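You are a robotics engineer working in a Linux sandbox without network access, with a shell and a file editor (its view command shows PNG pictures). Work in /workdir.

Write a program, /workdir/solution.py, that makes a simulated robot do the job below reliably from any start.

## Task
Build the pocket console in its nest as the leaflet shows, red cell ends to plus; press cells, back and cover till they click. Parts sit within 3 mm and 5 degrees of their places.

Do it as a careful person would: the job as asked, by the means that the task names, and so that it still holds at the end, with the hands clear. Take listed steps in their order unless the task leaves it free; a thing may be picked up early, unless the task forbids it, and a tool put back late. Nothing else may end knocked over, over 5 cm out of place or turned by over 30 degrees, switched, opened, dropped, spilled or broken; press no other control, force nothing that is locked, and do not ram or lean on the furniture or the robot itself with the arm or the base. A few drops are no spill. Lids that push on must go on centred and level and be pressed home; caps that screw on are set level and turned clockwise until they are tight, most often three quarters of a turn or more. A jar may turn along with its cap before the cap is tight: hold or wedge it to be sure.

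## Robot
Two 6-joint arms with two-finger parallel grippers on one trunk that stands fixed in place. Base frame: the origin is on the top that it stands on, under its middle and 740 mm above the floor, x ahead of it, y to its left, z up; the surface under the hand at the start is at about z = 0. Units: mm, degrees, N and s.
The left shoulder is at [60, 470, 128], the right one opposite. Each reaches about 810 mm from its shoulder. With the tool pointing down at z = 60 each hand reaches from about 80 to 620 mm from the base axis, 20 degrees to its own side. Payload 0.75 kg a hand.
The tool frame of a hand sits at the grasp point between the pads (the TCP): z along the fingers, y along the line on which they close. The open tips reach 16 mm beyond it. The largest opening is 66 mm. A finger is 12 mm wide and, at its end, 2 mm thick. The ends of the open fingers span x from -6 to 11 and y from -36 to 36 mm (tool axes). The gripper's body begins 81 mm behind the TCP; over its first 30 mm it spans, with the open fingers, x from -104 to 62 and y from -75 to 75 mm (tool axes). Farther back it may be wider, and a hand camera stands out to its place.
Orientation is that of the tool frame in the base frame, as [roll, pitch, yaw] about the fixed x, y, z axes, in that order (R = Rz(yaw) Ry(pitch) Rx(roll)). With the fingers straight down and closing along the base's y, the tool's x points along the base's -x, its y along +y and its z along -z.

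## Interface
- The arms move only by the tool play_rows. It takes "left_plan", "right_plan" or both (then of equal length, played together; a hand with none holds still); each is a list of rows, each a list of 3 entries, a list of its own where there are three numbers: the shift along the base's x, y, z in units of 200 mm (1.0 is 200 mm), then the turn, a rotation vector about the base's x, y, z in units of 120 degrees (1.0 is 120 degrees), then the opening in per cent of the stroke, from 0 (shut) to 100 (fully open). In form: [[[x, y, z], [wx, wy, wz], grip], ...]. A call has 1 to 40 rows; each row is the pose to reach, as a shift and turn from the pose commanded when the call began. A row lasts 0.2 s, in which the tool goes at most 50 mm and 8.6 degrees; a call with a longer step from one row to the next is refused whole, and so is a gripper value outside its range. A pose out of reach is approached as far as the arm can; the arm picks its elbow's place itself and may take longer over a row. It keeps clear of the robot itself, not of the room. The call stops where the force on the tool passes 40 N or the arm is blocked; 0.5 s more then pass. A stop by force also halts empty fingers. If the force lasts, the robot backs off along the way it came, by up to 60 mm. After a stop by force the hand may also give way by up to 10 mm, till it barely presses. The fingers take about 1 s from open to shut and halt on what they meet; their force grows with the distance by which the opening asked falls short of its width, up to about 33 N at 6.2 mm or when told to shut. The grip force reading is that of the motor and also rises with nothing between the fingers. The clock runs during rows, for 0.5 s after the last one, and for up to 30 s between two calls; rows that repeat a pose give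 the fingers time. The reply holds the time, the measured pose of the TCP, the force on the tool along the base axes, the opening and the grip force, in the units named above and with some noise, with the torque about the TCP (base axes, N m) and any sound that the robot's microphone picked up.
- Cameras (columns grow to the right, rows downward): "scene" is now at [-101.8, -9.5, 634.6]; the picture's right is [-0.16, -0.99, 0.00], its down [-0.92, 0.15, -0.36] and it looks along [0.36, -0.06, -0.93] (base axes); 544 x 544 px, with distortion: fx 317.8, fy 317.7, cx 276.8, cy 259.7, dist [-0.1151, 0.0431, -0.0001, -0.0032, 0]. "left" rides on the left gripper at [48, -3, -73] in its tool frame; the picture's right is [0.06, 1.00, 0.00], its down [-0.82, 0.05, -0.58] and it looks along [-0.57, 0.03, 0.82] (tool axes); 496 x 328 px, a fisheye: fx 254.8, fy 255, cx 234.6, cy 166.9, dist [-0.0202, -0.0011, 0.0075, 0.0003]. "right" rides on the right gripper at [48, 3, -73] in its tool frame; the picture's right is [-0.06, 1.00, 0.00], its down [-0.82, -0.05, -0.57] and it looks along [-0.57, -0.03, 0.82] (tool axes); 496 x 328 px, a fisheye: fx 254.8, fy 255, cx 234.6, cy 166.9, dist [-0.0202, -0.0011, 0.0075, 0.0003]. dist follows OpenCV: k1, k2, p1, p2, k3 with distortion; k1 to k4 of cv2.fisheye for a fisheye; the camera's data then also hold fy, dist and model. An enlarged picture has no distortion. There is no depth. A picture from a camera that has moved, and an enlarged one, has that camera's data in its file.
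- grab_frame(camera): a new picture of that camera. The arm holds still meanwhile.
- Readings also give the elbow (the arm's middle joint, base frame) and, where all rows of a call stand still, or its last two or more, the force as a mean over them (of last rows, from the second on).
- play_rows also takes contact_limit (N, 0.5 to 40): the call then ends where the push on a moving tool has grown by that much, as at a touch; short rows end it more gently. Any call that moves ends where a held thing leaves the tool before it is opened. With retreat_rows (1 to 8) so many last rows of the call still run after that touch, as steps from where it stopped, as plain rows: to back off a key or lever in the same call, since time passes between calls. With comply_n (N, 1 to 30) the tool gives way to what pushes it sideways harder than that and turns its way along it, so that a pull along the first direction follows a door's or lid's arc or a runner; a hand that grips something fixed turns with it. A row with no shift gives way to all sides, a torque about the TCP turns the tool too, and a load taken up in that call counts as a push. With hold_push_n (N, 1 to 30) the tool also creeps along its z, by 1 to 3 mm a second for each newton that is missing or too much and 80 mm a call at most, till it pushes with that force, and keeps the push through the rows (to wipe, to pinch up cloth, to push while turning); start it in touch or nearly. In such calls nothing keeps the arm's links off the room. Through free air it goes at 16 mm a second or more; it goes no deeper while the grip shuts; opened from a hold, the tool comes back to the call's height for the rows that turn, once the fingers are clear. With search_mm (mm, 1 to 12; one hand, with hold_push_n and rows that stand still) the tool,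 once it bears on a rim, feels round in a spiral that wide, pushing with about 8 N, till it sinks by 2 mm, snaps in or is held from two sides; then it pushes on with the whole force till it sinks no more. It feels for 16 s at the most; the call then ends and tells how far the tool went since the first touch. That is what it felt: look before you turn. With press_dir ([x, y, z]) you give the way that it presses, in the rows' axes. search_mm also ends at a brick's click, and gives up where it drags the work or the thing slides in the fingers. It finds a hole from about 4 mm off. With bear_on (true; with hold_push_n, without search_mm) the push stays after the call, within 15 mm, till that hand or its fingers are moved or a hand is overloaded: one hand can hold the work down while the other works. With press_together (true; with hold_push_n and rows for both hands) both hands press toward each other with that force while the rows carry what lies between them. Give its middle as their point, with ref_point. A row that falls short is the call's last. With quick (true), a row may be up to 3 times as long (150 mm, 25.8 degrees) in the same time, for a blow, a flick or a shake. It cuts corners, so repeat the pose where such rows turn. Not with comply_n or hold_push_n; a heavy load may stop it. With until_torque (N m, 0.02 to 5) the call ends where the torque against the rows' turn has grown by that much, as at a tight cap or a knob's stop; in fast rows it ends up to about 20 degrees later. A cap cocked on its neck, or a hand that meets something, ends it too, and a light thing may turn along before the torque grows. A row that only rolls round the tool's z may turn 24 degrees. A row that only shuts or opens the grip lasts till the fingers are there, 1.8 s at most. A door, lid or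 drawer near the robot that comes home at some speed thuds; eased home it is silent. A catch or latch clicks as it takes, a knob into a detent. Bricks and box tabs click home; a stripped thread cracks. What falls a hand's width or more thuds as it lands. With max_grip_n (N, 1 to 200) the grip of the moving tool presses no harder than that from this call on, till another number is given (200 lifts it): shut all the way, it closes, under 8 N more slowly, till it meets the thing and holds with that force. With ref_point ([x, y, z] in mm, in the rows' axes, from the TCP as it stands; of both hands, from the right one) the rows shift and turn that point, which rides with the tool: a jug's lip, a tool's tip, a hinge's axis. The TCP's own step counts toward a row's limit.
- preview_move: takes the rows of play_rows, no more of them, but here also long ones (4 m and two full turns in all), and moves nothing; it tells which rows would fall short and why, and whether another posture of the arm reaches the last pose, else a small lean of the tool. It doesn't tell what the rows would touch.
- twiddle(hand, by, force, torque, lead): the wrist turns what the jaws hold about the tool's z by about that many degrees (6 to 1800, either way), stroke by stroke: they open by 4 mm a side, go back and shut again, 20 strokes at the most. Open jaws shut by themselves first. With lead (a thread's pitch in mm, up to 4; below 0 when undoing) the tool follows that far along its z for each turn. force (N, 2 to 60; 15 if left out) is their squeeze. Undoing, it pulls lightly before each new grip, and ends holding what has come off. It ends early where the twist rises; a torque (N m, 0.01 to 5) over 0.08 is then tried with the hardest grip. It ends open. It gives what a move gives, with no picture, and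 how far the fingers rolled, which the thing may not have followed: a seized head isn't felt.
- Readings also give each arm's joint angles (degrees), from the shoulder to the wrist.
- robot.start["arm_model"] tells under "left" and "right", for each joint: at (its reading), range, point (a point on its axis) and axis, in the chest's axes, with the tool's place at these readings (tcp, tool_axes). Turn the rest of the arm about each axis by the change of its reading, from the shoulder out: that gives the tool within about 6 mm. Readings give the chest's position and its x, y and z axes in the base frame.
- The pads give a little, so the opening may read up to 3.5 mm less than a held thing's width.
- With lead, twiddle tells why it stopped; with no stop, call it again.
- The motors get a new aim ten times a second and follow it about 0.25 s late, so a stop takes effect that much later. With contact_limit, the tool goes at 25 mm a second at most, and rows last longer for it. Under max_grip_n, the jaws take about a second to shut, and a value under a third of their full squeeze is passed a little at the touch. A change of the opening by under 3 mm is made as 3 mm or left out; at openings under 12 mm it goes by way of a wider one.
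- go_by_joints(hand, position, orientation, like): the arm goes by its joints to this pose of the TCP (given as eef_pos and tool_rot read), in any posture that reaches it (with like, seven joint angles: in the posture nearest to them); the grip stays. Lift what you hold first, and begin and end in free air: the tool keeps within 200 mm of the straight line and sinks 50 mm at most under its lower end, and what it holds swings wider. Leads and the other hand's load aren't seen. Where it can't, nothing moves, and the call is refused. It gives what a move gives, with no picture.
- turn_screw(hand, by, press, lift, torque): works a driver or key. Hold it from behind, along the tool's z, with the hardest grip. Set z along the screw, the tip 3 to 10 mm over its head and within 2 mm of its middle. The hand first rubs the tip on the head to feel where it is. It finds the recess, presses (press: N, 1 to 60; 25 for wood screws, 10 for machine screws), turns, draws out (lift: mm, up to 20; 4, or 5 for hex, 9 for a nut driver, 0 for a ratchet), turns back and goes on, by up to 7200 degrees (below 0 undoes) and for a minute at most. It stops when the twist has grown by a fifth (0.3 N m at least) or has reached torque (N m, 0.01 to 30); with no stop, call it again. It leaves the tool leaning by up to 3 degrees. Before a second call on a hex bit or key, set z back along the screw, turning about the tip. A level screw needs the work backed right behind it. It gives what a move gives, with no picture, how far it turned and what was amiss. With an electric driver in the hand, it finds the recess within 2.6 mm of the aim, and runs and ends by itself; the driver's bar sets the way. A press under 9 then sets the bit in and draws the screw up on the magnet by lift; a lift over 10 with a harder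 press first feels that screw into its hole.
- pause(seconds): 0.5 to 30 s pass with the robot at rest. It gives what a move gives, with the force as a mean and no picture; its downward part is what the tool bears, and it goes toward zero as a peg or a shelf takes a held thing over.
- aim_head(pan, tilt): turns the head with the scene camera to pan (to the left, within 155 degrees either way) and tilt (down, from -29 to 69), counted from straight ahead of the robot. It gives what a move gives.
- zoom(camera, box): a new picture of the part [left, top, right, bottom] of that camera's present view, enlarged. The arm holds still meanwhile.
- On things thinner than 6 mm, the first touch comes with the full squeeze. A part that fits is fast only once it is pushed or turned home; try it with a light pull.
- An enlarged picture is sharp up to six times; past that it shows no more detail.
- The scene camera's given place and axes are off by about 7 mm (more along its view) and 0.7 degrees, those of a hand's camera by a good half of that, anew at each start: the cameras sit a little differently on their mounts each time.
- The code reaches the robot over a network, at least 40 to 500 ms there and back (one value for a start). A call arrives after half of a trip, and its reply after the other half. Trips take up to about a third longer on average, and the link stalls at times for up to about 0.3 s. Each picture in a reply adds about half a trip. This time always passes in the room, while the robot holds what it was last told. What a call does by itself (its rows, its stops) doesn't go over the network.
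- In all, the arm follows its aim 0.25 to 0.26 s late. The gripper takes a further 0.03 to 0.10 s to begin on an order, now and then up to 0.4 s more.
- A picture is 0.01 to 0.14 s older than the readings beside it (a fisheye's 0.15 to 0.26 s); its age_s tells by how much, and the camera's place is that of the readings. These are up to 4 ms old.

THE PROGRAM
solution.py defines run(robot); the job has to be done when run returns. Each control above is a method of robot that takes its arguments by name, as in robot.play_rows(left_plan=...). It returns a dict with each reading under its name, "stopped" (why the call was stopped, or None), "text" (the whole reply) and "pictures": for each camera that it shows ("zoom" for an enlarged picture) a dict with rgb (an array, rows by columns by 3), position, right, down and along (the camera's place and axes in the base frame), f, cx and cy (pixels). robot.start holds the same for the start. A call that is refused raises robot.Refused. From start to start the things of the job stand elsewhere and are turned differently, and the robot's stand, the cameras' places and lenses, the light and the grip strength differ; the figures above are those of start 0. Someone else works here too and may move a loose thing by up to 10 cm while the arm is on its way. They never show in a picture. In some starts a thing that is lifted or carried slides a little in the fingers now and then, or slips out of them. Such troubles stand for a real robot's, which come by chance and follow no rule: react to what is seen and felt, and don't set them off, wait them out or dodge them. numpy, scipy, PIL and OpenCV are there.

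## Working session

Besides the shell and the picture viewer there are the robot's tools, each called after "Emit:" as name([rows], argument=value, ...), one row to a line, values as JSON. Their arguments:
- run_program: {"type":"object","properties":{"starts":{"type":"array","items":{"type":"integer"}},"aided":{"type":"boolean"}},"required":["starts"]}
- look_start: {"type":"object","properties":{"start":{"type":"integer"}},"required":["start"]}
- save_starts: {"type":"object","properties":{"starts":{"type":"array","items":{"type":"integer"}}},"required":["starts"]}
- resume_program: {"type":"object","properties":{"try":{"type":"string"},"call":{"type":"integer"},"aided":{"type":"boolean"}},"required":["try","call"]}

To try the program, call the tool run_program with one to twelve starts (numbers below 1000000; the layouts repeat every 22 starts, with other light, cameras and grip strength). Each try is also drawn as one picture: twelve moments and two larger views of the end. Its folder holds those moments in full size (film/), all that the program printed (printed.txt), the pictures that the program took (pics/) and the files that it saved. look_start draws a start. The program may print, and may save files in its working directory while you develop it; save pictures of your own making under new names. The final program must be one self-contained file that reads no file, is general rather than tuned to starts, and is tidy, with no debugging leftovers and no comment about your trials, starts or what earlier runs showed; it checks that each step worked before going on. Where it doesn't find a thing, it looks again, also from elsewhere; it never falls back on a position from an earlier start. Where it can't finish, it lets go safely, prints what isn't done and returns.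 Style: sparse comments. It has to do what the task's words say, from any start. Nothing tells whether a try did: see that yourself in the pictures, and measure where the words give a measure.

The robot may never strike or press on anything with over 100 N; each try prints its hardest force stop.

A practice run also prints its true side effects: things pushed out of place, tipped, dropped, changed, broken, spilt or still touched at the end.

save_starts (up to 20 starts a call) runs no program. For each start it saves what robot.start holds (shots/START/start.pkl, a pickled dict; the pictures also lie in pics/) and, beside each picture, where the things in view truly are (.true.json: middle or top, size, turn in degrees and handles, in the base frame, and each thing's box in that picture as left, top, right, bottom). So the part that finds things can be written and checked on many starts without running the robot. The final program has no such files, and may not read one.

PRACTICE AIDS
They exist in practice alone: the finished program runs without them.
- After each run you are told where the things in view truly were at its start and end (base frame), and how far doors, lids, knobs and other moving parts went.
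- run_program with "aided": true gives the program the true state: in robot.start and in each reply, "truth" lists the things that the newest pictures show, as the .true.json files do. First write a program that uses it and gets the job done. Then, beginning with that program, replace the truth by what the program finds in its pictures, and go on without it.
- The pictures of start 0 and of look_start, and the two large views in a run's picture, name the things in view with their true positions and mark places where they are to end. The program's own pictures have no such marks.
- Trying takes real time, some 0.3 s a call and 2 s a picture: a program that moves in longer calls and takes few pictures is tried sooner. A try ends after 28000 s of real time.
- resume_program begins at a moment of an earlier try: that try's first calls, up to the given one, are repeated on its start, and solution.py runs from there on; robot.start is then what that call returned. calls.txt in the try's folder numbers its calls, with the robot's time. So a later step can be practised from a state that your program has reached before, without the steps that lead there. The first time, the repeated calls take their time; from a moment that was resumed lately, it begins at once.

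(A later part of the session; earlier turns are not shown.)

```bash
cd /workdir && cat src/i_plan.py src/j_job.py
```

```text
# ---------------------------------------------------------------- handling

def cramp(room):
    """A cost that rises as the fingers' room shrinks."""
    return 4.0 / (min(room, 3.0) + 1.2) - 0.95


class Planner(Finder):
    def reachable(self, arm, hand):
        return all(arm.solve(T) is not None for T in (hand, hand @ shift(z=-25)))

    def swing(self, arm, hand):
        """A small cost for hands that are tilted, or turned far from the arm's own direction."""
        q = arm.solve(hand)
        return 0.02 * slant(hand) + 0.002 * abs(q[5]) + 0.01 * max(0.0, abs(q[5]) - 140)

    def seating(self, arm, part, hold, width):
        """The cost and pose, on its base, of the best way to seat a part that is held so; or None."""
        best, bodies = None, self.bodies(part)
        if part.pitch and abs(np.degrees(np.arcsin(hold[0, 2])) - part.pitch) > 7:
            return None
        for spin in np.arange(0, 360, 15 if part.axis == 2 else 360 / part.turns):
            seat = part.seat @ turn(z=spin)
            hand = shift(z=0.6) @ part.base.T @ seat @ inv(hold)
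            if slant(hand) < 27 and self.reachable(arm, hand):
                tight, wide = (self.room_for(hand, round(width) + spare, bodies) for spare in (3, 7))
                cost = self.swing(arm, hand) + cramp(max(tight, -1)) + 0.3 * cramp(max(wide, -0.5))
                if tight > -0.3 and (best is None or cost < best[0]):
                    best = cost, seat
        return best

    def resting(self, arm, part, hold, width):
        """The pose in which to lay a held part on its tray as nearly upright as may be; or None."""
        bodies, tray, options = self.bodies(part), part.tray, []
        if part.big:
            return part.like(tray.T @ part.home, part.T)
        ball = np.c_[circle(0, 0, part.shape.size + 1, 12), np.full(12, 3.0)]
        spots = [apply(tray.T, spot) for spot in lattice([0, 0, 4.0], (72, 72), 6.0).reshape(-1, 3)]
        raised = [(shape, T) for shape, T in bodies if shape is not tray.shape]
        raised.append((Shape([s for s in tray.shape.solids if s.middle[2] > 4]), tray.T))
        spots.sort(key=lambda spot: -self.clearance(np.vstack([ball, [0, 0, 3]]) + spot, raised[2:], 8.0)
                   + 0.02 * np.linalg.norm(spot - tray.T[:3, 3] - [20, 40, 0]))
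        upright = pose(R=between(hold[:3, 2], [0, 0, -1.0]))
        lacking = rotvec(upright)
        for allowed in (50, 44, 38, 30, 20, 10, 0):
            tipped = pose(R=rot(lacking * min(1.0, allowed / max(np.linalg.norm(lacking), 1e-6))))
            for spot in spots[:2]:
                for yaw in YAWS:
                    hand = turn(z=yaw) @ DOWN @ tipped
                    points = apply(hand @ hold, part.points)
                    hand = shift(*spot - [*apply(hand @ hold, part.shape.middle)[:2], points[:, 2].min()]) @ hand
                    if self.reachable(arm, hand):
                        room = self.room_for(hand, round(width) + 4, bodies)
                        if room > 0.3:
                            options.append((self.swing(arm, hand) + cramp(room), hand @ hold))
            if options:
                return min(options, key=lambda option: option[0])[1]
        return None

    def choose_grasp(self, arm, part):
        """The grip, the hand's pose on the part and the opening that serve best."""
        bodies, options, best = self.bodies(part), [], None
        for rank, grip in enumerate(part.grips):
            for pitch in grip.pitches():
                fingers = apply(grip.hand(grip.sides[0], pitch), hand_points(grip.width + 1.0)[0])
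                if part.shape.clearance(fingers, 1.0) < 0:
                    continue
                amiss = abs(pitch - part.pitch)
                detours = (amiss > (5 if part.pitch else 22)) + 0.6 * (abs(pitch) > 62) + 0.6 * (abs(pitch) > 92) + grip.endwise
                for side in grip.sides:
                    hand = part.T @ grip.hand(side, pitch)
                    if slant(hand) < 52:
                        options.append((0.3 * rank + 0.03 * amiss + 0.02 * slant(hand) + 4 * detours, grip, side, pitch))
        seatings = {}
        for least, grip, side, pitch in sorted(options, key=lambda option: option[0]):
            if best and least + 0.4 > best[0]:
                break
            local = grip.hand(side, pitch)
            hand = part.T @ local
            if not self.reachable(arm, hand):
                continue
            room, spare = max((self.room_for(hand, round(grip.width) + spare, bodies) * spare / 8, spare) for spare in (8, 4))
            if room < -0.3:
                continue
            key = grip, pitch, side if part.axis != 2 else 0
            if key not in seatings:
                seatings[key] = (self.seating(arm, part, inv(local), grip.width) or [4.0 * (least < 4)])[0]
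            cost = least + self.swing(arm, hand) - 0.02 * slant(hand) + cramp(room) + seatings[key]
            if (best is None or cost < best[0]) and arm.can_go([arm.joints(hand)]):
                best = cost, grip, local, round(grip.width) + spare
        if best is None:
            raise Trouble(f"there is no way to take hold of the {part.name}")
        return best[1:]


# ---------------------------------------------------------------- the job

TRIES = 8


class Builder(Planner):
    def pick(self, arm, part):
        grip, local, opening = self.choose_grasp(arm, part)

        def hand(back):
            return part.T @ local @ shift(z=-back)

        arm.opening = min(66, opening + 14 * (self.room_for(hand(24), opening + 14, self.bodies(part)) > 2))
        self.travel(arm, hand(24))
        self.glance(arm, part.middle)
        found = self.measure(self.close_up(arm, part), part, (6, 6, 0.25, 1, 1, 6))
        part.known = False
        if found is None:
            raise Trouble(f"the {part.name} is not where it was")
        part.put(part.on, found)
        arm.opening = min(66, opening)
        arm.move(hand(13))
        arm.align(hand(0), 1.0)
        arm.creep(hand(6), (0.6, 1.5), 5.0)
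        if arm.guide(hand(0), pace=2.0) > 1.0:
            raise Trouble(f"the fingers did not get round the {part.name}")
        arm.squeeze = part.squeeze
        arm.set_opening(0)
        if not -4 < arm.width - grip.width < 2:
            arm.set_opening(opening)
            raise Trouble(f"the {part.name} was not gripped")
        part.put(arm, part.T)
        part.local[1, 3] -= apply(part.local, grip.centre)[1]
        arm.load, arm.span, arm.hold = part, grip.width, part.local
        self.look_in_hand(arm)
        arm.guide(shift(z=5) @ arm.T, 5, 2.5)
        arm.move(shift(z=17) @ arm.T)

    def look_in_hand(self, arm):
        """Measures the load; it is taken to sit as deep in the fingers as before, unless it has clearly slid."""
        part, axes = arm.load, arm.T[:3, :3]
        if arm.width < arm.span - 4.5:
            raise Trouble(f"the {part.name} has slipped out")
        view, centre = self.close_up(arm, part), shift(*part.shape.middle)
        free = self.measure(view, part, (3, 0.6, 3, 3, 12, 6), None, axes)
        if free is None:
            return False
        part.put(arm, free)
        slid = gap(arm.hold @ centre, part.local @ centre)
        if abs(slid[2]) > 1.3 or abs(slid[4]) > 7:
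            arm.hold = part.local
        firm = self.measure(view, part, (3, 0.4, 0.2, 2, 2, 6), arm.T @ arm.hold, axes)
        part.put(arm, free if firm is None else firm)
        return True

    def let_go(self, arm, on):
        part, arm.load = arm.load, None
        part.put(on, part.T)
        bodies, span = self.bodies(part), round(arm.span)
        spare = next((spare for spare in (12, 9, 7, 5) if self.room_for(arm.T, span + spare, bodies) > 0.3), 3)
        arm.set_opening(span + spare)
        arm.creep(arm.T @ shift(z=-7), (1.0, 2.5), 2.0, 8)
        arm.move(arm.T @ shift(z=-18))

    def set_down(self, arm):
        part = arm.load
        rest = self.resting(arm, part, part.local, arm.span)
        if rest is None:
            raise Trouble(f"there is no place to lay the {part.name} down")
        hand = rest @ inv(part.local)
        self.travel(arm, shift(z=16) @ hand)
        self.glance(arm, rest[:3, 3])
        arm.move(shift(z=7) @ hand)
        arm.guide(hand, 1.0, 2.0)
        self.let_go(arm, part.tray)

    def sight_base(self, arm, part):
        base = part.base
        seen = self.glance(arm, apply(base.T, part.seat[:3, 3]))
        if isinstance(base, Part):
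            found = self.measure(self.close_up(arm, base), base, (1.5, 1.5, 0.3, 0.5, 0.5, 1))
            seen = found is not None
            if seen:
                base.put(base.on, found)
        if not seen:
            raise Trouble(f"the {base.name} is not made out")

    def seat(self, arm, seat):
        """Lowers the held part into its seat and lets go of it."""
        part = arm.load

        def hand(up):
            return shift(z=up) @ part.base.T @ seat @ inv(part.local)

        blind, rim = part.shape.size > 60, part.entry
        for side in (-65, 65) if blind else (0,):
            self.travel(arm, shift(side) @ hand(rim + 14))
            self.sight_base(arm, part)
        self.look_in_hand(arm)
        self.travel(arm, hand(rim + 7))
        for peck in range(7):
            aside = turn(z=137 * peck) @ [0.5 * (peck > 1), 0, 0, 1]
            arm.align(hand(0), min(1.0, 20 / part.shape.size))
            arm.creep(hand(rim + 3), (0.7, 1.0))
            if not blind:
                self.sight_base(arm, part)
            if not self.look_in_hand(arm):
                raise Trouble(f"the {part.name} is not made out in the hand")
            arm.align(hand(0), min(1.5, 30 / part.shape.size))
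            arm.creep(shift(*aside[:3]) @ hand(rim + 2), (0.25, 0.8))
            left = arm.guide(shift(*aside[:3]) @ hand(0), rim - 0.8)
            if left < np.clip(rim - 2, 1.2, 2.5) or part.presses and peck > 1:
                return self.let_go(arm, part.base)
            if abs(left - rim) < 2:
                arm.hold = shift(z=0.7 * (left - rim)) @ arm.hold
            arm.guide(hand(max(left, rim) + 2.5), max(left, rim) + 2.5, 2.0)
        raise Trouble(f"the {part.name} does not go into its seat")

    def sits(self, arm, part):
        """Looks from two sides whether a part lies in its place."""
        goal, views = part.base.T @ part.seat, []
        middle, yaws = apply(goal, part.shape.middle), []
        arm.opening = 66
        for slant in (10, 40):
            order = sorted(YAWS, key=lambda yaw: abs(wrap(yaw - heading(arm.T @ DOWN))))
            self.view_from(arm, middle, 105 + 1.3 * part.shape.size, order, slant)
            self.glance(arm, middle)
            views.append(arm.picture(middle, part.shape.size + 8))
        goal = part.base.T @ part.seat
        found = max((fit(views, part.shape, T, self.around(part), 2.0, (3, 3, 3, 6, 6, 0.1 if part.pitch else 6), slack=0.1)
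                     for T in (part.T, part.like(goal, part.T))), key=lambda f: f.evidence)
        part.known = found.score > GOOD - 0.1
        if part.known:
            part.put(part.base, part.like(found.T, part.T))
        centre = shift(*part.shape.middle)
        self.miss = miss = gap(goal @ centre, part.like(found.T, goal) @ centre)
        return (part.known and np.linalg.norm(miss[:2]) < 1.8 and miss[2] < (2.5 if part.presses else 1.3)
                and np.linalg.norm(miss[3:]) < 4.5)

    def press(self, arm, part):
        """Presses on a part with the fingertips till it clicks."""
        for grip in part.presses:
            if arm.clicked:
                break
            hand = min((part.T @ grip.hand(side) for side in grip.sides if self.reachable(arm, part.T @ grip.hand(side))),
                       key=lambda hand: self.swing(arm, hand))
            arm.opening = grip.width
            self.travel(arm, shift(z=10) @ hand)
            arm.creep(shift(z=2.5) @ hand, (0.6, 1.0))
            arm.guide(shift(z=-3) @ hand, 5)
            force, spot = 0, arm.T
            while force < 36 and not arm.clicked and np.linalg.norm(arm.left(spot)[:2]) < 3:
                arm.push(4)
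                force += 4
            arm.push(-force)
            arm.move(shift(z=20) @ arm.T)
        if not arm.clicked:
            raise Trouble(f"the {part.name} did not click")

    def recover(self, arm):
        """Gets a hand clear after a mishap, and lays down what it still holds."""
        part = arm.load
        if part:
            arm.send([arm.command] * 3)
        if part and arm.width < arm.span - 4.5:
            arm.load, middle = None, part.middle
            fall = middle[2] - self.level(middle, part) - part.shape.middle[2]
            part.put(self.nearest(middle), shift(z=-fall) @ part.T)
        arm.move(arm.above(arm.T, 25) if arm.load else arm.above(arm.T @ shift(z=-12), 15))
        if arm.lost:
            arm.regain()
        if arm.load:
            self.set_down(arm)

    def attempt(self, part):
        if not part.known:
            self.locate(part)
        arm = self.arm_for(part.middle)
        self.take_turn(arm)
        self.busy = arm
        goal = part.base.T @ part.seat
        if np.linalg.norm(gap(goal, part.like(part.T, goal))) > 6 or not self.sits(arm, part):
            self.pick(arm, part)
            seating = self.look_in_hand(arm) and self.seating(arm, part, part.local, arm.span)
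            if not seating:
                return self.set_down(arm)
            arm.clicked = False
            self.seat(arm, seating[1])
            if not self.sits(arm, part):
                return False
        if part.presses:
            self.press(arm, part)
            return self.sits(arm, part)
        return True

    def fit_in(self, part):
        reason = f"the {part.name} does not stay in its seat"
        for _ in range(TRIES):
            try:
                if self.attempt(part):
                    return
            except Trouble as trouble:
                reason = str(trouble)
                self.recover(self.busy)
        raise Trouble(reason)


def run(robot):
    builder = Builder(robot)
    builder.busy = builder.right
    todo = list(builder.parts)
    try:
        for fixture in (builder.face, builder.keys, builder.boards):
            builder.find_fixture(fixture)
        while todo:
            builder.fit_in(todo[0])
            todo.pop(0)
    except Trouble as trouble:
        print(f"Stopped because {trouble}. Not fitted: {', '.join(part.name for part in todo)}.")
    builder.park(builder.left)
    builder.park(builder.right)
```

```bash
cd /workdir && cat src/d_shape.py src/d_tint.py
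```

```text
# ---------------------------------------------------------------- solid models

class Solid:
    """A convex body between two outlines with equally many corners, less any holes."""

    def __init__(self, low, high, colour=None, holes=(), traced=True):
        self.low, self.high = np.array(low, float), np.array(high, float)
        self.colour, self.holes, self.traced = colour, list(holes), traced
        corners = np.vstack([self.low, self.high])
        self.middle = corners.mean(0)
        self.radius = np.linalg.norm(corners - self.middle, axis=1).max()
        low2, high2 = np.roll(self.low, -1, 0), np.roll(self.high, -1, 0)
        caps = [np.cross(ring, np.roll(ring, -1, 0)).sum(0) for ring in (self.low, self.high)]
        normals = unit(np.vstack([np.cross(high2 - self.low, self.high - low2), caps]))
        on = np.vstack([(self.low + high2) / 2, self.low.mean(0), self.high.mean(0)])
        self.normals = normals * np.where(np.sum(normals * (on - self.middle), 1) < 0, -1, 1)[:, None]
        self.offsets = (corners @ self.normals.T).max(0)
        n = len(self.low)
        side = self.normals[:n]
        self.edges = np.concatenate([
            np.stack([self.high, high2, side, np.tile(self.normals[-1], (n, 1))], 1),
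            np.stack([self.low, low2, side, np.tile(self.normals[-2], (n, 1))], 1),
            np.stack([self.low, self.high, side, np.roll(side, 1, 0)], 1)])
        if np.linalg.norm(self.high.mean(0) - self.low.mean(0)) < 0.15:
            self.edges = self.edges[:n]

    def moved(self, T):
        return Solid(apply(T, self.low), apply(T, self.high), self.colour,
                     [h.moved(T) for h in self.holes], self.traced)

    def span(self, origin, rays):
        slope = rays @ self.normals.T
        t = (self.offsets - self.normals @ origin) / np.where(np.abs(slope) < 1e-9, 1e-9, slope)
        ins, outs = np.where(slope < -1e-9, t, -1e9), np.where(slope >= -1e-9, t, 1e9)
        return ins.max(1), outs.min(1), ins.argmax(1), outs.argmin(1)

    def hit(self, origin, rays):
        t, end, face, _ = self.span(origin, rays)
        normal = self.normals[face]
        spans = [(h, *h.span(origin, rays)) for h in self.holes]
        for hole, a, b, _, out in spans * min(len(spans), 2):
            through = (a <= t + 1e-2) & (b > t) & (b > a)
            t = np.where(through, b, t)
            normal[through] = -hole.normals[out[through]]
        return np.where((t < end - 2e-2) & (t > 0), t, np.inf), normal

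    def depth(self, points):
        """How far points lie inside (negative: at least that far outside)."""
        d = (self.offsets - points @ self.normals.T).min(-1)
        for hole in self.holes:
            d = np.minimum(d, -hole.depth(points))
        return d


def prism(outline, z0, z1, colour=None, top=None, **more):
    outline = np.asarray(outline, float)
    top = outline if top is None else np.asarray(top, float)
    return Solid(np.c_[outline, np.full(len(outline), z0)], np.c_[top, np.full(len(top), z1)], colour, **more)


def block(x0, x1, y0, y1, z0, z1, colour=None, **more):
    return prism([(x0, y0), (x1, y0), (x1, y1), (x0, y1)], z0, z1, colour, **more)


def slab(x, y, dx, dy, z0, z1, colour=None, **more):
    return block(x - dx / 2, x + dx / 2, y - dy / 2, y + dy / 2, z0, z1, colour, **more)


def circle(x, y, r, n=32):
    a = (np.arange(n) + 0.5) * 2 * np.pi / n
    return np.c_[np.cos(a), np.sin(a)] * r * (1 + 3.3 / n ** 2) + (x, y)


def disc(x, y, r, z0, z1, colour=None, r1=None, **more):
    n = 32 if r > 4 else 20
    return prism(circle(x, y, r, n), z0, z1, colour, circle(x, y, r1 or r, n), **more)


class Shape:
    def __init__(self, solids):
        self.solids = solids
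        self.middles = np.array([s.middle for s in solids])
        self.radii = np.array([s.radius for s in solids])
        traced = [(p, p is not s) for s in solids if s.traced for p in [s] + s.holes if p.traced]
        self.edges = np.concatenate([p.edges for p, _ in traced]) if traced else np.zeros((0, 4, 3))
        self.hollow = np.concatenate([np.full(len(p.edges), h) for p, h in traced] + [np.zeros(0, bool)])
        self.corners = np.vstack([np.vstack([s.low, s.high]) for s in solids])
        self.middle = (self.corners.min(0) + self.corners.max(0)) / 2
        self.size = np.linalg.norm(self.corners - self.middle, axis=1).max()

    def clearance(self, points, within):
        """The least distance of the points from the shape, negative inside, and within at the most."""
        points = points[np.linalg.norm(points - self.middle, axis=1) < self.size + within]
        near = cdist(self.middles, points) < self.radii[:, None] + within
        return min([within] + [-self.solids[k].depth(points[near[k]]).max() for k in np.flatnonzero(near.any(1))])


def cast(bodies, origin, rays):
    """Distance, shaded colour and body number of what each ray meets; bodies are (shape, pose)."""
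    distance, colour, owner = np.full(len(rays), np.inf), np.full((len(rays), 3), np.nan), np.full(len(rays), -1)
    for number, (shape, T) in enumerate(bodies):
        o, d = apply(inv(T), origin), rays @ T[:3, :3]
        to = shape.middle - o
        passing = np.flatnonzero(to @ to - (d @ to) ** 2 < shape.size ** 2)
        to = shape.middles - o
        near = np.sum(to ** 2, 1) - (d[passing] @ to.T) ** 2 < shape.radii ** 2
        for k in np.flatnonzero(near.any(0)):
            solid, which = shape.solids[k], passing[near[:, k]]
            t, normal = solid.hit(o, d[which])
            first = t < distance[which]
            which = which[first]
            distance[which], owner[which] = t[first], number
            light = 0.62 + 0.38 * (normal[first] @ T[2, :3])
            colour[which] = np.nan if solid.colour is None else np.outer(light, solid.colour)
    return distance, colour, owner


# ---------------------------------------------------------------- fitting models to edges

class Trace:
    """Points on a model's edges that a view should show, with the colour step expected across each."""

    def __init__(self, view, shape, T, others=(), count=500):
        self.view = view
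        eye = view.T[:3, 3]
        a, b, n1, n2 = shape.edges.transpose(1, 0, 2)
        toward = apply(inv(T), eye) - (a + b) / 2
        f1, f2 = np.sum(n1 * toward, 1) > 0, np.sum(n2 * toward, 1) > 0
        sharp = np.sum(n1 * n2, 1) < 0.85
        usable = np.where(sharp, f1 | f2 | shape.hollow, (f1 != f2) & ~shape.hollow)
        reach = np.linalg.norm(np.cross(b - a, unit(toward)), axis=1) / np.linalg.norm(toward, axis=1)
        ends = np.cumsum(reach * view.f[0] * usable)
        at = np.arange(1.0, ends[-1], max(2.5, ends[-1] / 12000))
        edge = np.searchsorted(ends, at)
        part = (ends[edge] - at) / (ends - np.r_[0, ends[:-1]])[edge]
        points = a[edge] + (b - a)[edge] * part[:, None]
        local = apply(inv(view.T) @ T, points)
        keep = np.flatnonzero(view.inside(view.pixel(local), 4) & (local[:, 2] > 15))
        self.spacing = max(2.5, ends[-1] / 12000) * max(1.0, len(keep) / 2 / count)
        if len(keep) > 2 * count:
            keep = keep[np.linspace(0, len(keep) - 1, 2 * count).astype(int)]
        self.edge, self.part, self.points = edge[keep], part[keep], points[keep]
        self.tangents = unit(b - a)[self.edge]
        self.step = self.hue = np.zeros((len(keep), 3))
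        self.weight = self.loose = np.ones(len(keep))
        if not len(keep):
            return
        px, normal = self.place(T)
        world = apply(T, self.points)
        rays = np.vstack([unit(world - eye), view.rays(px + 1.2 * normal), view.rays(px - 1.2 * normal)])
        distance, colour, owner = cast([(shape, T), *others], eye, rays)
        distance, colour, owner = distance.reshape(3, -1), colour.reshape(3, -1, 3), owner.reshape(3, -1)
        own = np.linalg.norm(world - eye, axis=1)
        step = colour[1] - colour[2]
        size = np.linalg.norm(step, axis=1)
        drop = np.abs(np.minimum(distance[1], 1e4) - np.minimum(distance[2], 1e4)) > 1.5 + 6 * own / view.f[0]
        touches = (np.abs(distance[1:] - own) < 0.6 + 5 * own / view.f[0]) & (owner[1:] == 0)
        covered = ((distance[1:] < own - 1.0) & (owner[1:] > 0)).any(0)
        plain = size < 12
        self.step = np.nan_to_num(unit(step)) * ~plain[:, None]
        shade = colour[1:].mean(2, keepdims=True)
        hue = np.subtract(*colour[1:] / shade)
        tinted = np.linalg.norm(hue, axis=1) > 0.08
        mean = unit(np.add(*colour[1:] / shade))
        self.hue = np.nan_to_num(unit(hue - mean * np.sum(hue * mean, 1, keepdims=True))) * tinted[:, None]
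        shaded = ~tinted & (np.abs(np.log(shade[0] / shade[1])[:, 0]) < 0.55)
        self.loose = np.where(self.step.any(1), 0.4 * shaded, 0.7)
        self.weight = np.where(plain, 0.4, np.where(shaded, 0.55, np.clip(np.nan_to_num(size, nan=70) / 70, 0.6, 1.0)))
        self.select((distance[0] > own - 0.35) & touches.any(0) & ~covered & (~plain | drop))

    def select(self, keep):
        for name in ("edge", "part", "points", "tangents", "step", "hue", "loose", "weight"):
            setattr(self, name, getattr(self, name)[keep])

    def place(self, T):
        M = inv(self.view.T) @ T
        px = self.view.pixel(apply(M, self.points))
        along = unit(self.view.pixel(apply(M, self.points + 0.1 * self.tangents)) - px)
        return px, np.c_[-along[:, 1], along[:, 0]]

    def response(self, px, normal, offsets, blur=0.0):
        """The strength of the expected edge at offsets (points, n, 2) from each point."""
        at = (px[:, None] + offsets).astype(np.float32)
        gx, gy = (cv2.remap(g, at, None, cv2.INTER_LINEAR) for g in self.view.gradients(blur))
        g = gx * normal[:, None, :1] + gy * normal[:, None, 1:]
        size = np.linalg.norm(g, axis=2)
        aligned = size / (np.sqrt(np.sum(gx ** 2 + gy ** 2, 2)) + 0.3)
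        signed = np.maximum(np.einsum("pnc,pc->pn", g, self.step), 0) ** 2 / (size + 1e-6)
        tinted = 1.5 * np.einsum("pnc,pc->pn", g, self.hue)
        return np.max([signed, tinted, self.loose[:, None] * size], 0) * aligned ** 2

    def match(self, T, reach):
        """Finds the edge across each point, within reach pixels."""
        px, normal = self.place(T)
        s = np.arange(-np.ceil(reach) - 1, np.ceil(reach) + 1.5)
        r = self.response(px, normal, s[None, :, None] * normal[:, None])
        peak = (r[:, 1:-1] >= r[:, :-2]) & (r[:, 1:-1] > r[:, 2:])
        k = 1 + np.argmax(peak * np.sqrt(r[:, 1:-1]) * np.exp(-0.7 * (s[1:-1] / reach) ** 2), 1)
        i = np.arange(len(k))
        before, here, after = r[i, k - 1], r[i, k], r[i, k + 1]
        off = s[k] + np.clip(0.5 * (after - before) / np.maximum(2 * here - before - after, 1e-6), -0.5, 0.5)
        self.normal, self.found = normal, px + off[:, None] * normal
        self.strength = np.clip((here - 0.8) / 2.0, 0, 1) * peak[i, k - 1]
        return off

    def misses(self, T):
        return np.sum((self.view.project(apply(T, self.points)) - self.found) * self.normal, 1)

    def slopes(self, T):
        px = self.view.project(apply(T, self.points) + 0.01 * np.eye(4, 3)[:, None])
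        return np.sum((px[:3] - px[3]) * self.normal, 2).T / 0.01


def scale(view, point):
    """Pixels per millimetre at a point."""
    return view.f[0] / np.linalg.norm(point - view.T[:3, 3])


class Fit:
    """A pose with the share of the model's edges that agree, and the covariance about its centre."""

    def __init__(self, T, score=0.0, count=0, doubt=None, centre=None, evidence=-np.inf):
        self.T, self.score, self.count, self.doubt, self.centre, self.evidence = T, score, count, doubt, centre, evidence


def fit(views, shape, T, others=(), reach=2.0, spread=(5, 5, 5, 5, 5, 5), prior=None, axes=np.eye(3),
        centre=None, slack=0.03, count=400, rounds=12):
    """Moves a model onto the edges in the views.

    spread is how far (mm and degrees, along axes) it may be from prior, slack how far each view may be off.
    others are the bodies round it, or a function that gives them for a view.
    """
    prior = T if prior is None else prior
    middle = shape.middle if centre is None else np.asarray(centre, float)
    around = others if callable(others) else lambda view: others
    to_middle, frame = shift(*middle), block_diag(axes, axes)
    stiffness = [frame @ np.diag(1.0 / np.square(spread)) @ frame.T]
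    for view in views:
        sight = apply(T, middle) - view.T[:3, 3]
        stiffness.append(np.linalg.inv(slack ** 2 * np.eye(3) + np.outer(sight, sight) * (0.06 / shape.size) ** 2))
    stiffness, offsets = block_diag(*stiffness), np.zeros((len(views), 3))
    traces, traced_at = {}, None
    for number in range(rounds):
        moved = np.inf if traced_at is None else np.abs(gap(traced_at, T) * np.repeat([1, shape.size / 57], 3)).max()
        if moved > 0.8 or (number == 6 and moved > 0.2):
            traces = {k: Trace(v, shape, shift(*offsets[k]) @ T, around(v), count) for k, v in enumerate(views)}
            traces, traced_at = {k: t for k, t in traces.items() if len(t.points) > 5}, T
        if not traces:
            return Fit(T)
        rows = []
        for k, trace in traces.items():
            seen = shift(*offsets[k]) @ T
            span = max(reach * scale(trace.view, apply(T, trace.points.mean(0))), 2.5)
            trace.match(seen, span)
            J = np.zeros((len(trace.points), len(stiffness)))
            J[:, 6 + 3 * k:9 + 3 * k] = J[:, :3] = trace.slopes(seen)
            J[:, 3:6] = np.radians(np.cross((trace.points - middle) @ T[:3, :3].T, J[:, :3]))
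            weight = trace.weight * trace.strength * min(1.0, 150 / len(J)) / max(1.0, span / 5) ** 2
            rows.append((J, trace.misses(seen), weight, np.full(len(J), span)))
        J, miss, weight, span = (np.concatenate(column) for column in zip(*rows))
        off, d = np.r_[gap(prior @ to_middle, T @ to_middle), offsets.ravel()], np.zeros(len(stiffness))
        for soft in (1.0, 0.5, 0.3, 0.3):
            w = weight / (1 + ((miss + J @ d) / (soft * span)) ** 2) ** 2
            H = stiffness + J.T @ (J * w[:, None])
            d = -np.linalg.solve(H, stiffness @ off + J.T @ (w * miss))
        T, offsets = nudge(T @ to_middle, d[:6]) @ inv(to_middle), offsets + d[6:].reshape(-1, 3)
        if span.max() <= 2.5 and np.abs(d).max() < 0.03:
            break
        reach *= 0.6
    agree = total = evidence = 0.0
    for k, trace in traces.items():
        fineness = scale(trace.view, apply(T, middle))
        near = max(1.2, 0.18 * fineness)
        close = np.abs(trace.match(shift(*offsets[k]) @ T, near + 1.3)) < near
        agree += trace.weight @ (trace.strength * close)
        total += trace.weight.sum()
        evidence += trace.weight @ (trace.strength * close - 0.45) * trace.spacing / fineness
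    return Fit(T, agree / total, total, np.linalg.inv(H)[:6, :6], apply(T, middle), evidence)


def slide(view, shape, T, others=(), reach=15.0, turns=(0,), count=200, steps=14):
    """Tries a model at shifts across the view, and turned about the upright; gives the best pose and its evidence."""
    trace, best = Trace(view, shape, T, others, count), (T, -np.inf)
    if len(trace.points) < 6:
        return T, 0.0
    middle = apply(T, trace.points.mean(0))
    fineness = scale(view, middle)
    grid = np.linspace(-1, 1, 2 * int(np.clip(reach * fineness / 2, 2, steps)) + 1) * reach * fineness
    offsets = np.stack(np.meshgrid(grid, grid), -1).reshape(1, -1, 2)
    for angle in turns:
        turned = shift(*middle) @ turn(z=angle) @ shift(*-middle) @ T
        r = trace.response(*trace.place(turned), offsets, round(grid[1] - grid[0]) * 0.45)
        evidence = trace.weight @ (r / (r + 5.0) - 0.3) * trace.spacing / fineness
        k = np.argmax(evidence)
        if evidence[k] > best[1]:
            at = view.project(middle)
            eye, swing = view.T[:3, 3], between(*view.rays([at, at + offsets[0, k]]))
            best = shift(*(eye + swing @ (middle - eye) - middle)) @ turned, evidence[k]
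    return best


# ---------------------------------------------------------------- finding things by colour

def tint(rgb):
    """Two measures of hue and a lightly weighted one of brightness."""
    log = np.log(np.asarray(rgb, np.float32) + 8)
    return np.stack([log[..., 0] - log[..., 1], log[..., 2] - log[..., 1], 0.3 * log.mean(-1)], -1)


def lattice(middle, half, pitch):
    steps = [np.arange(-int(h / pitch), int(h / pitch) + 1) * pitch for h in half]
    return np.stack(np.meshgrid(*steps, [0.0], indexing="ij"), -1)[:, :, 0] + middle


class Sheet:
    """A view laid out on a level plane, and how much each spot differs from the bodies known to be there."""

    def __init__(self, view, bodies, middle, half, pitch):
        self.pitch, self.eye, self.points = pitch, view.T[:3, 3], lattice(middle, half, pitch)
        px = view.project(self.points)
        smooth = cv2.GaussianBlur(view.rgb, (0, 0), max(0.3, 0.35 * pitch * scale(view, middle)))
        self.tint = tint(cv2.remap(smooth, px.astype(np.float32), None, cv2.INTER_LINEAR))
        self.rays = unit(self.points - self.eye)
        distance, colour, owner = cast(bodies, self.eye, self.rays.reshape(-1, 3))
        self.distance, owner = distance.reshape(px.shape[:2]), owner.reshape(px.shape[:2])
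        known = tint(colour).reshape(self.tint.shape)
        seen = view.inside(px) & (self.rays @ view.T[:3, 2] > 0.3) & np.isfinite(known[..., 0])
        self.novelty = np.zeros(seen.shape, np.float32)
        if not seen.any():
            return
        self.tint -= np.median((self.tint - known)[seen], 0)
        for body in np.unique(owner[seen]):
            mine = seen & (owner == body)
            known[mine] += np.clip(np.median((self.tint - known)[mine], 0), -0.1, 0.1)
        step = max(1, round(1.2 / pitch))
        differences = [np.sum((self.tint - np.roll(known, (i * step, j * step), (0, 1))) ** 2, -1)
                       for i in (-1, 0, 1) for j in (-1, 0, 1)]
        least = np.nan_to_num(np.min(differences, 0)) * seen
        self.novelty = (least ** 2 / (least ** 2 + 0.13 ** 4)).astype(np.float32)

    def likeness(self, paint):
        width = 0.17 + 0.18 * np.linalg.norm(paint[:2] - tint(GREY)[:2])
        return np.exp(-0.5 * np.sum((self.tint - paint) ** 2, -1) / width ** 2).astype(np.float32)

    def matches(self, bodies, yaws, count=3):
        """The best (merit, point, yaw) for a group of bodies, judged by its colours from above."""
        size = max(np.linalg.norm(apply(T, shape.corners)[:, :2], axis=1).max() for shape, T in bodies)
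        rim = 3 + 0.1 * size
        points = lattice(np.zeros(3), (size + rim + self.pitch,) * 2, self.pitch)
        eye = np.array([0, 0, 5000.0])
        _, colour, owner = cast(bodies, eye, unit(points - eye).reshape(-1, 3))
        inside = (owner >= 0).reshape(points.shape[:2])
        paints = tint(np.where(np.isnan(colour), GREY, colour)).reshape(points.shape)
        ring = ~inside & (ndimage.distance_transform_edt(~inside) * self.pitch < rim)
        layers, left = [], inside.copy()
        while left.sum() > 0.04 * inside.sum():
            values, counts = np.unique(paints[left].round(1), axis=0, return_counts=True)
            paint = values[counts.argmax()]
            mask = left & (np.linalg.norm(paints - paint, axis=-1) < 0.15)
            left &= ~mask
            kernel = mask / inside.sum() - 0.6 * ring / ring.sum() * mask.sum() / inside.sum()
            layers.append((self.novelty * self.likeness(paint), kernel.astype(np.float32)))
        maps = []
        for yaw in yaws:
            M = cv2.getRotationMatrix2D(((len(points) - 1) / 2,) * 2, float(yaw), 1.0)
            maps.append(sum(cv2.filter2D(layer, -1, cv2.warpAffine(kernel, M, kernel.shape), borderType=cv2.BORDER_CONSTANT)
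                            for layer, kernel in layers))
        merit, best, found = np.max(maps, 0), np.argmax(maps, 0), []
        for _ in range(count):
            k = np.unravel_index(merit.argmax(), merit.shape)
            found.append((merit[k], self.points[k], yaws[best[k]]))
            merit[np.linalg.norm(self.points - self.points[k], axis=-1) < size] = -1
        return found
```

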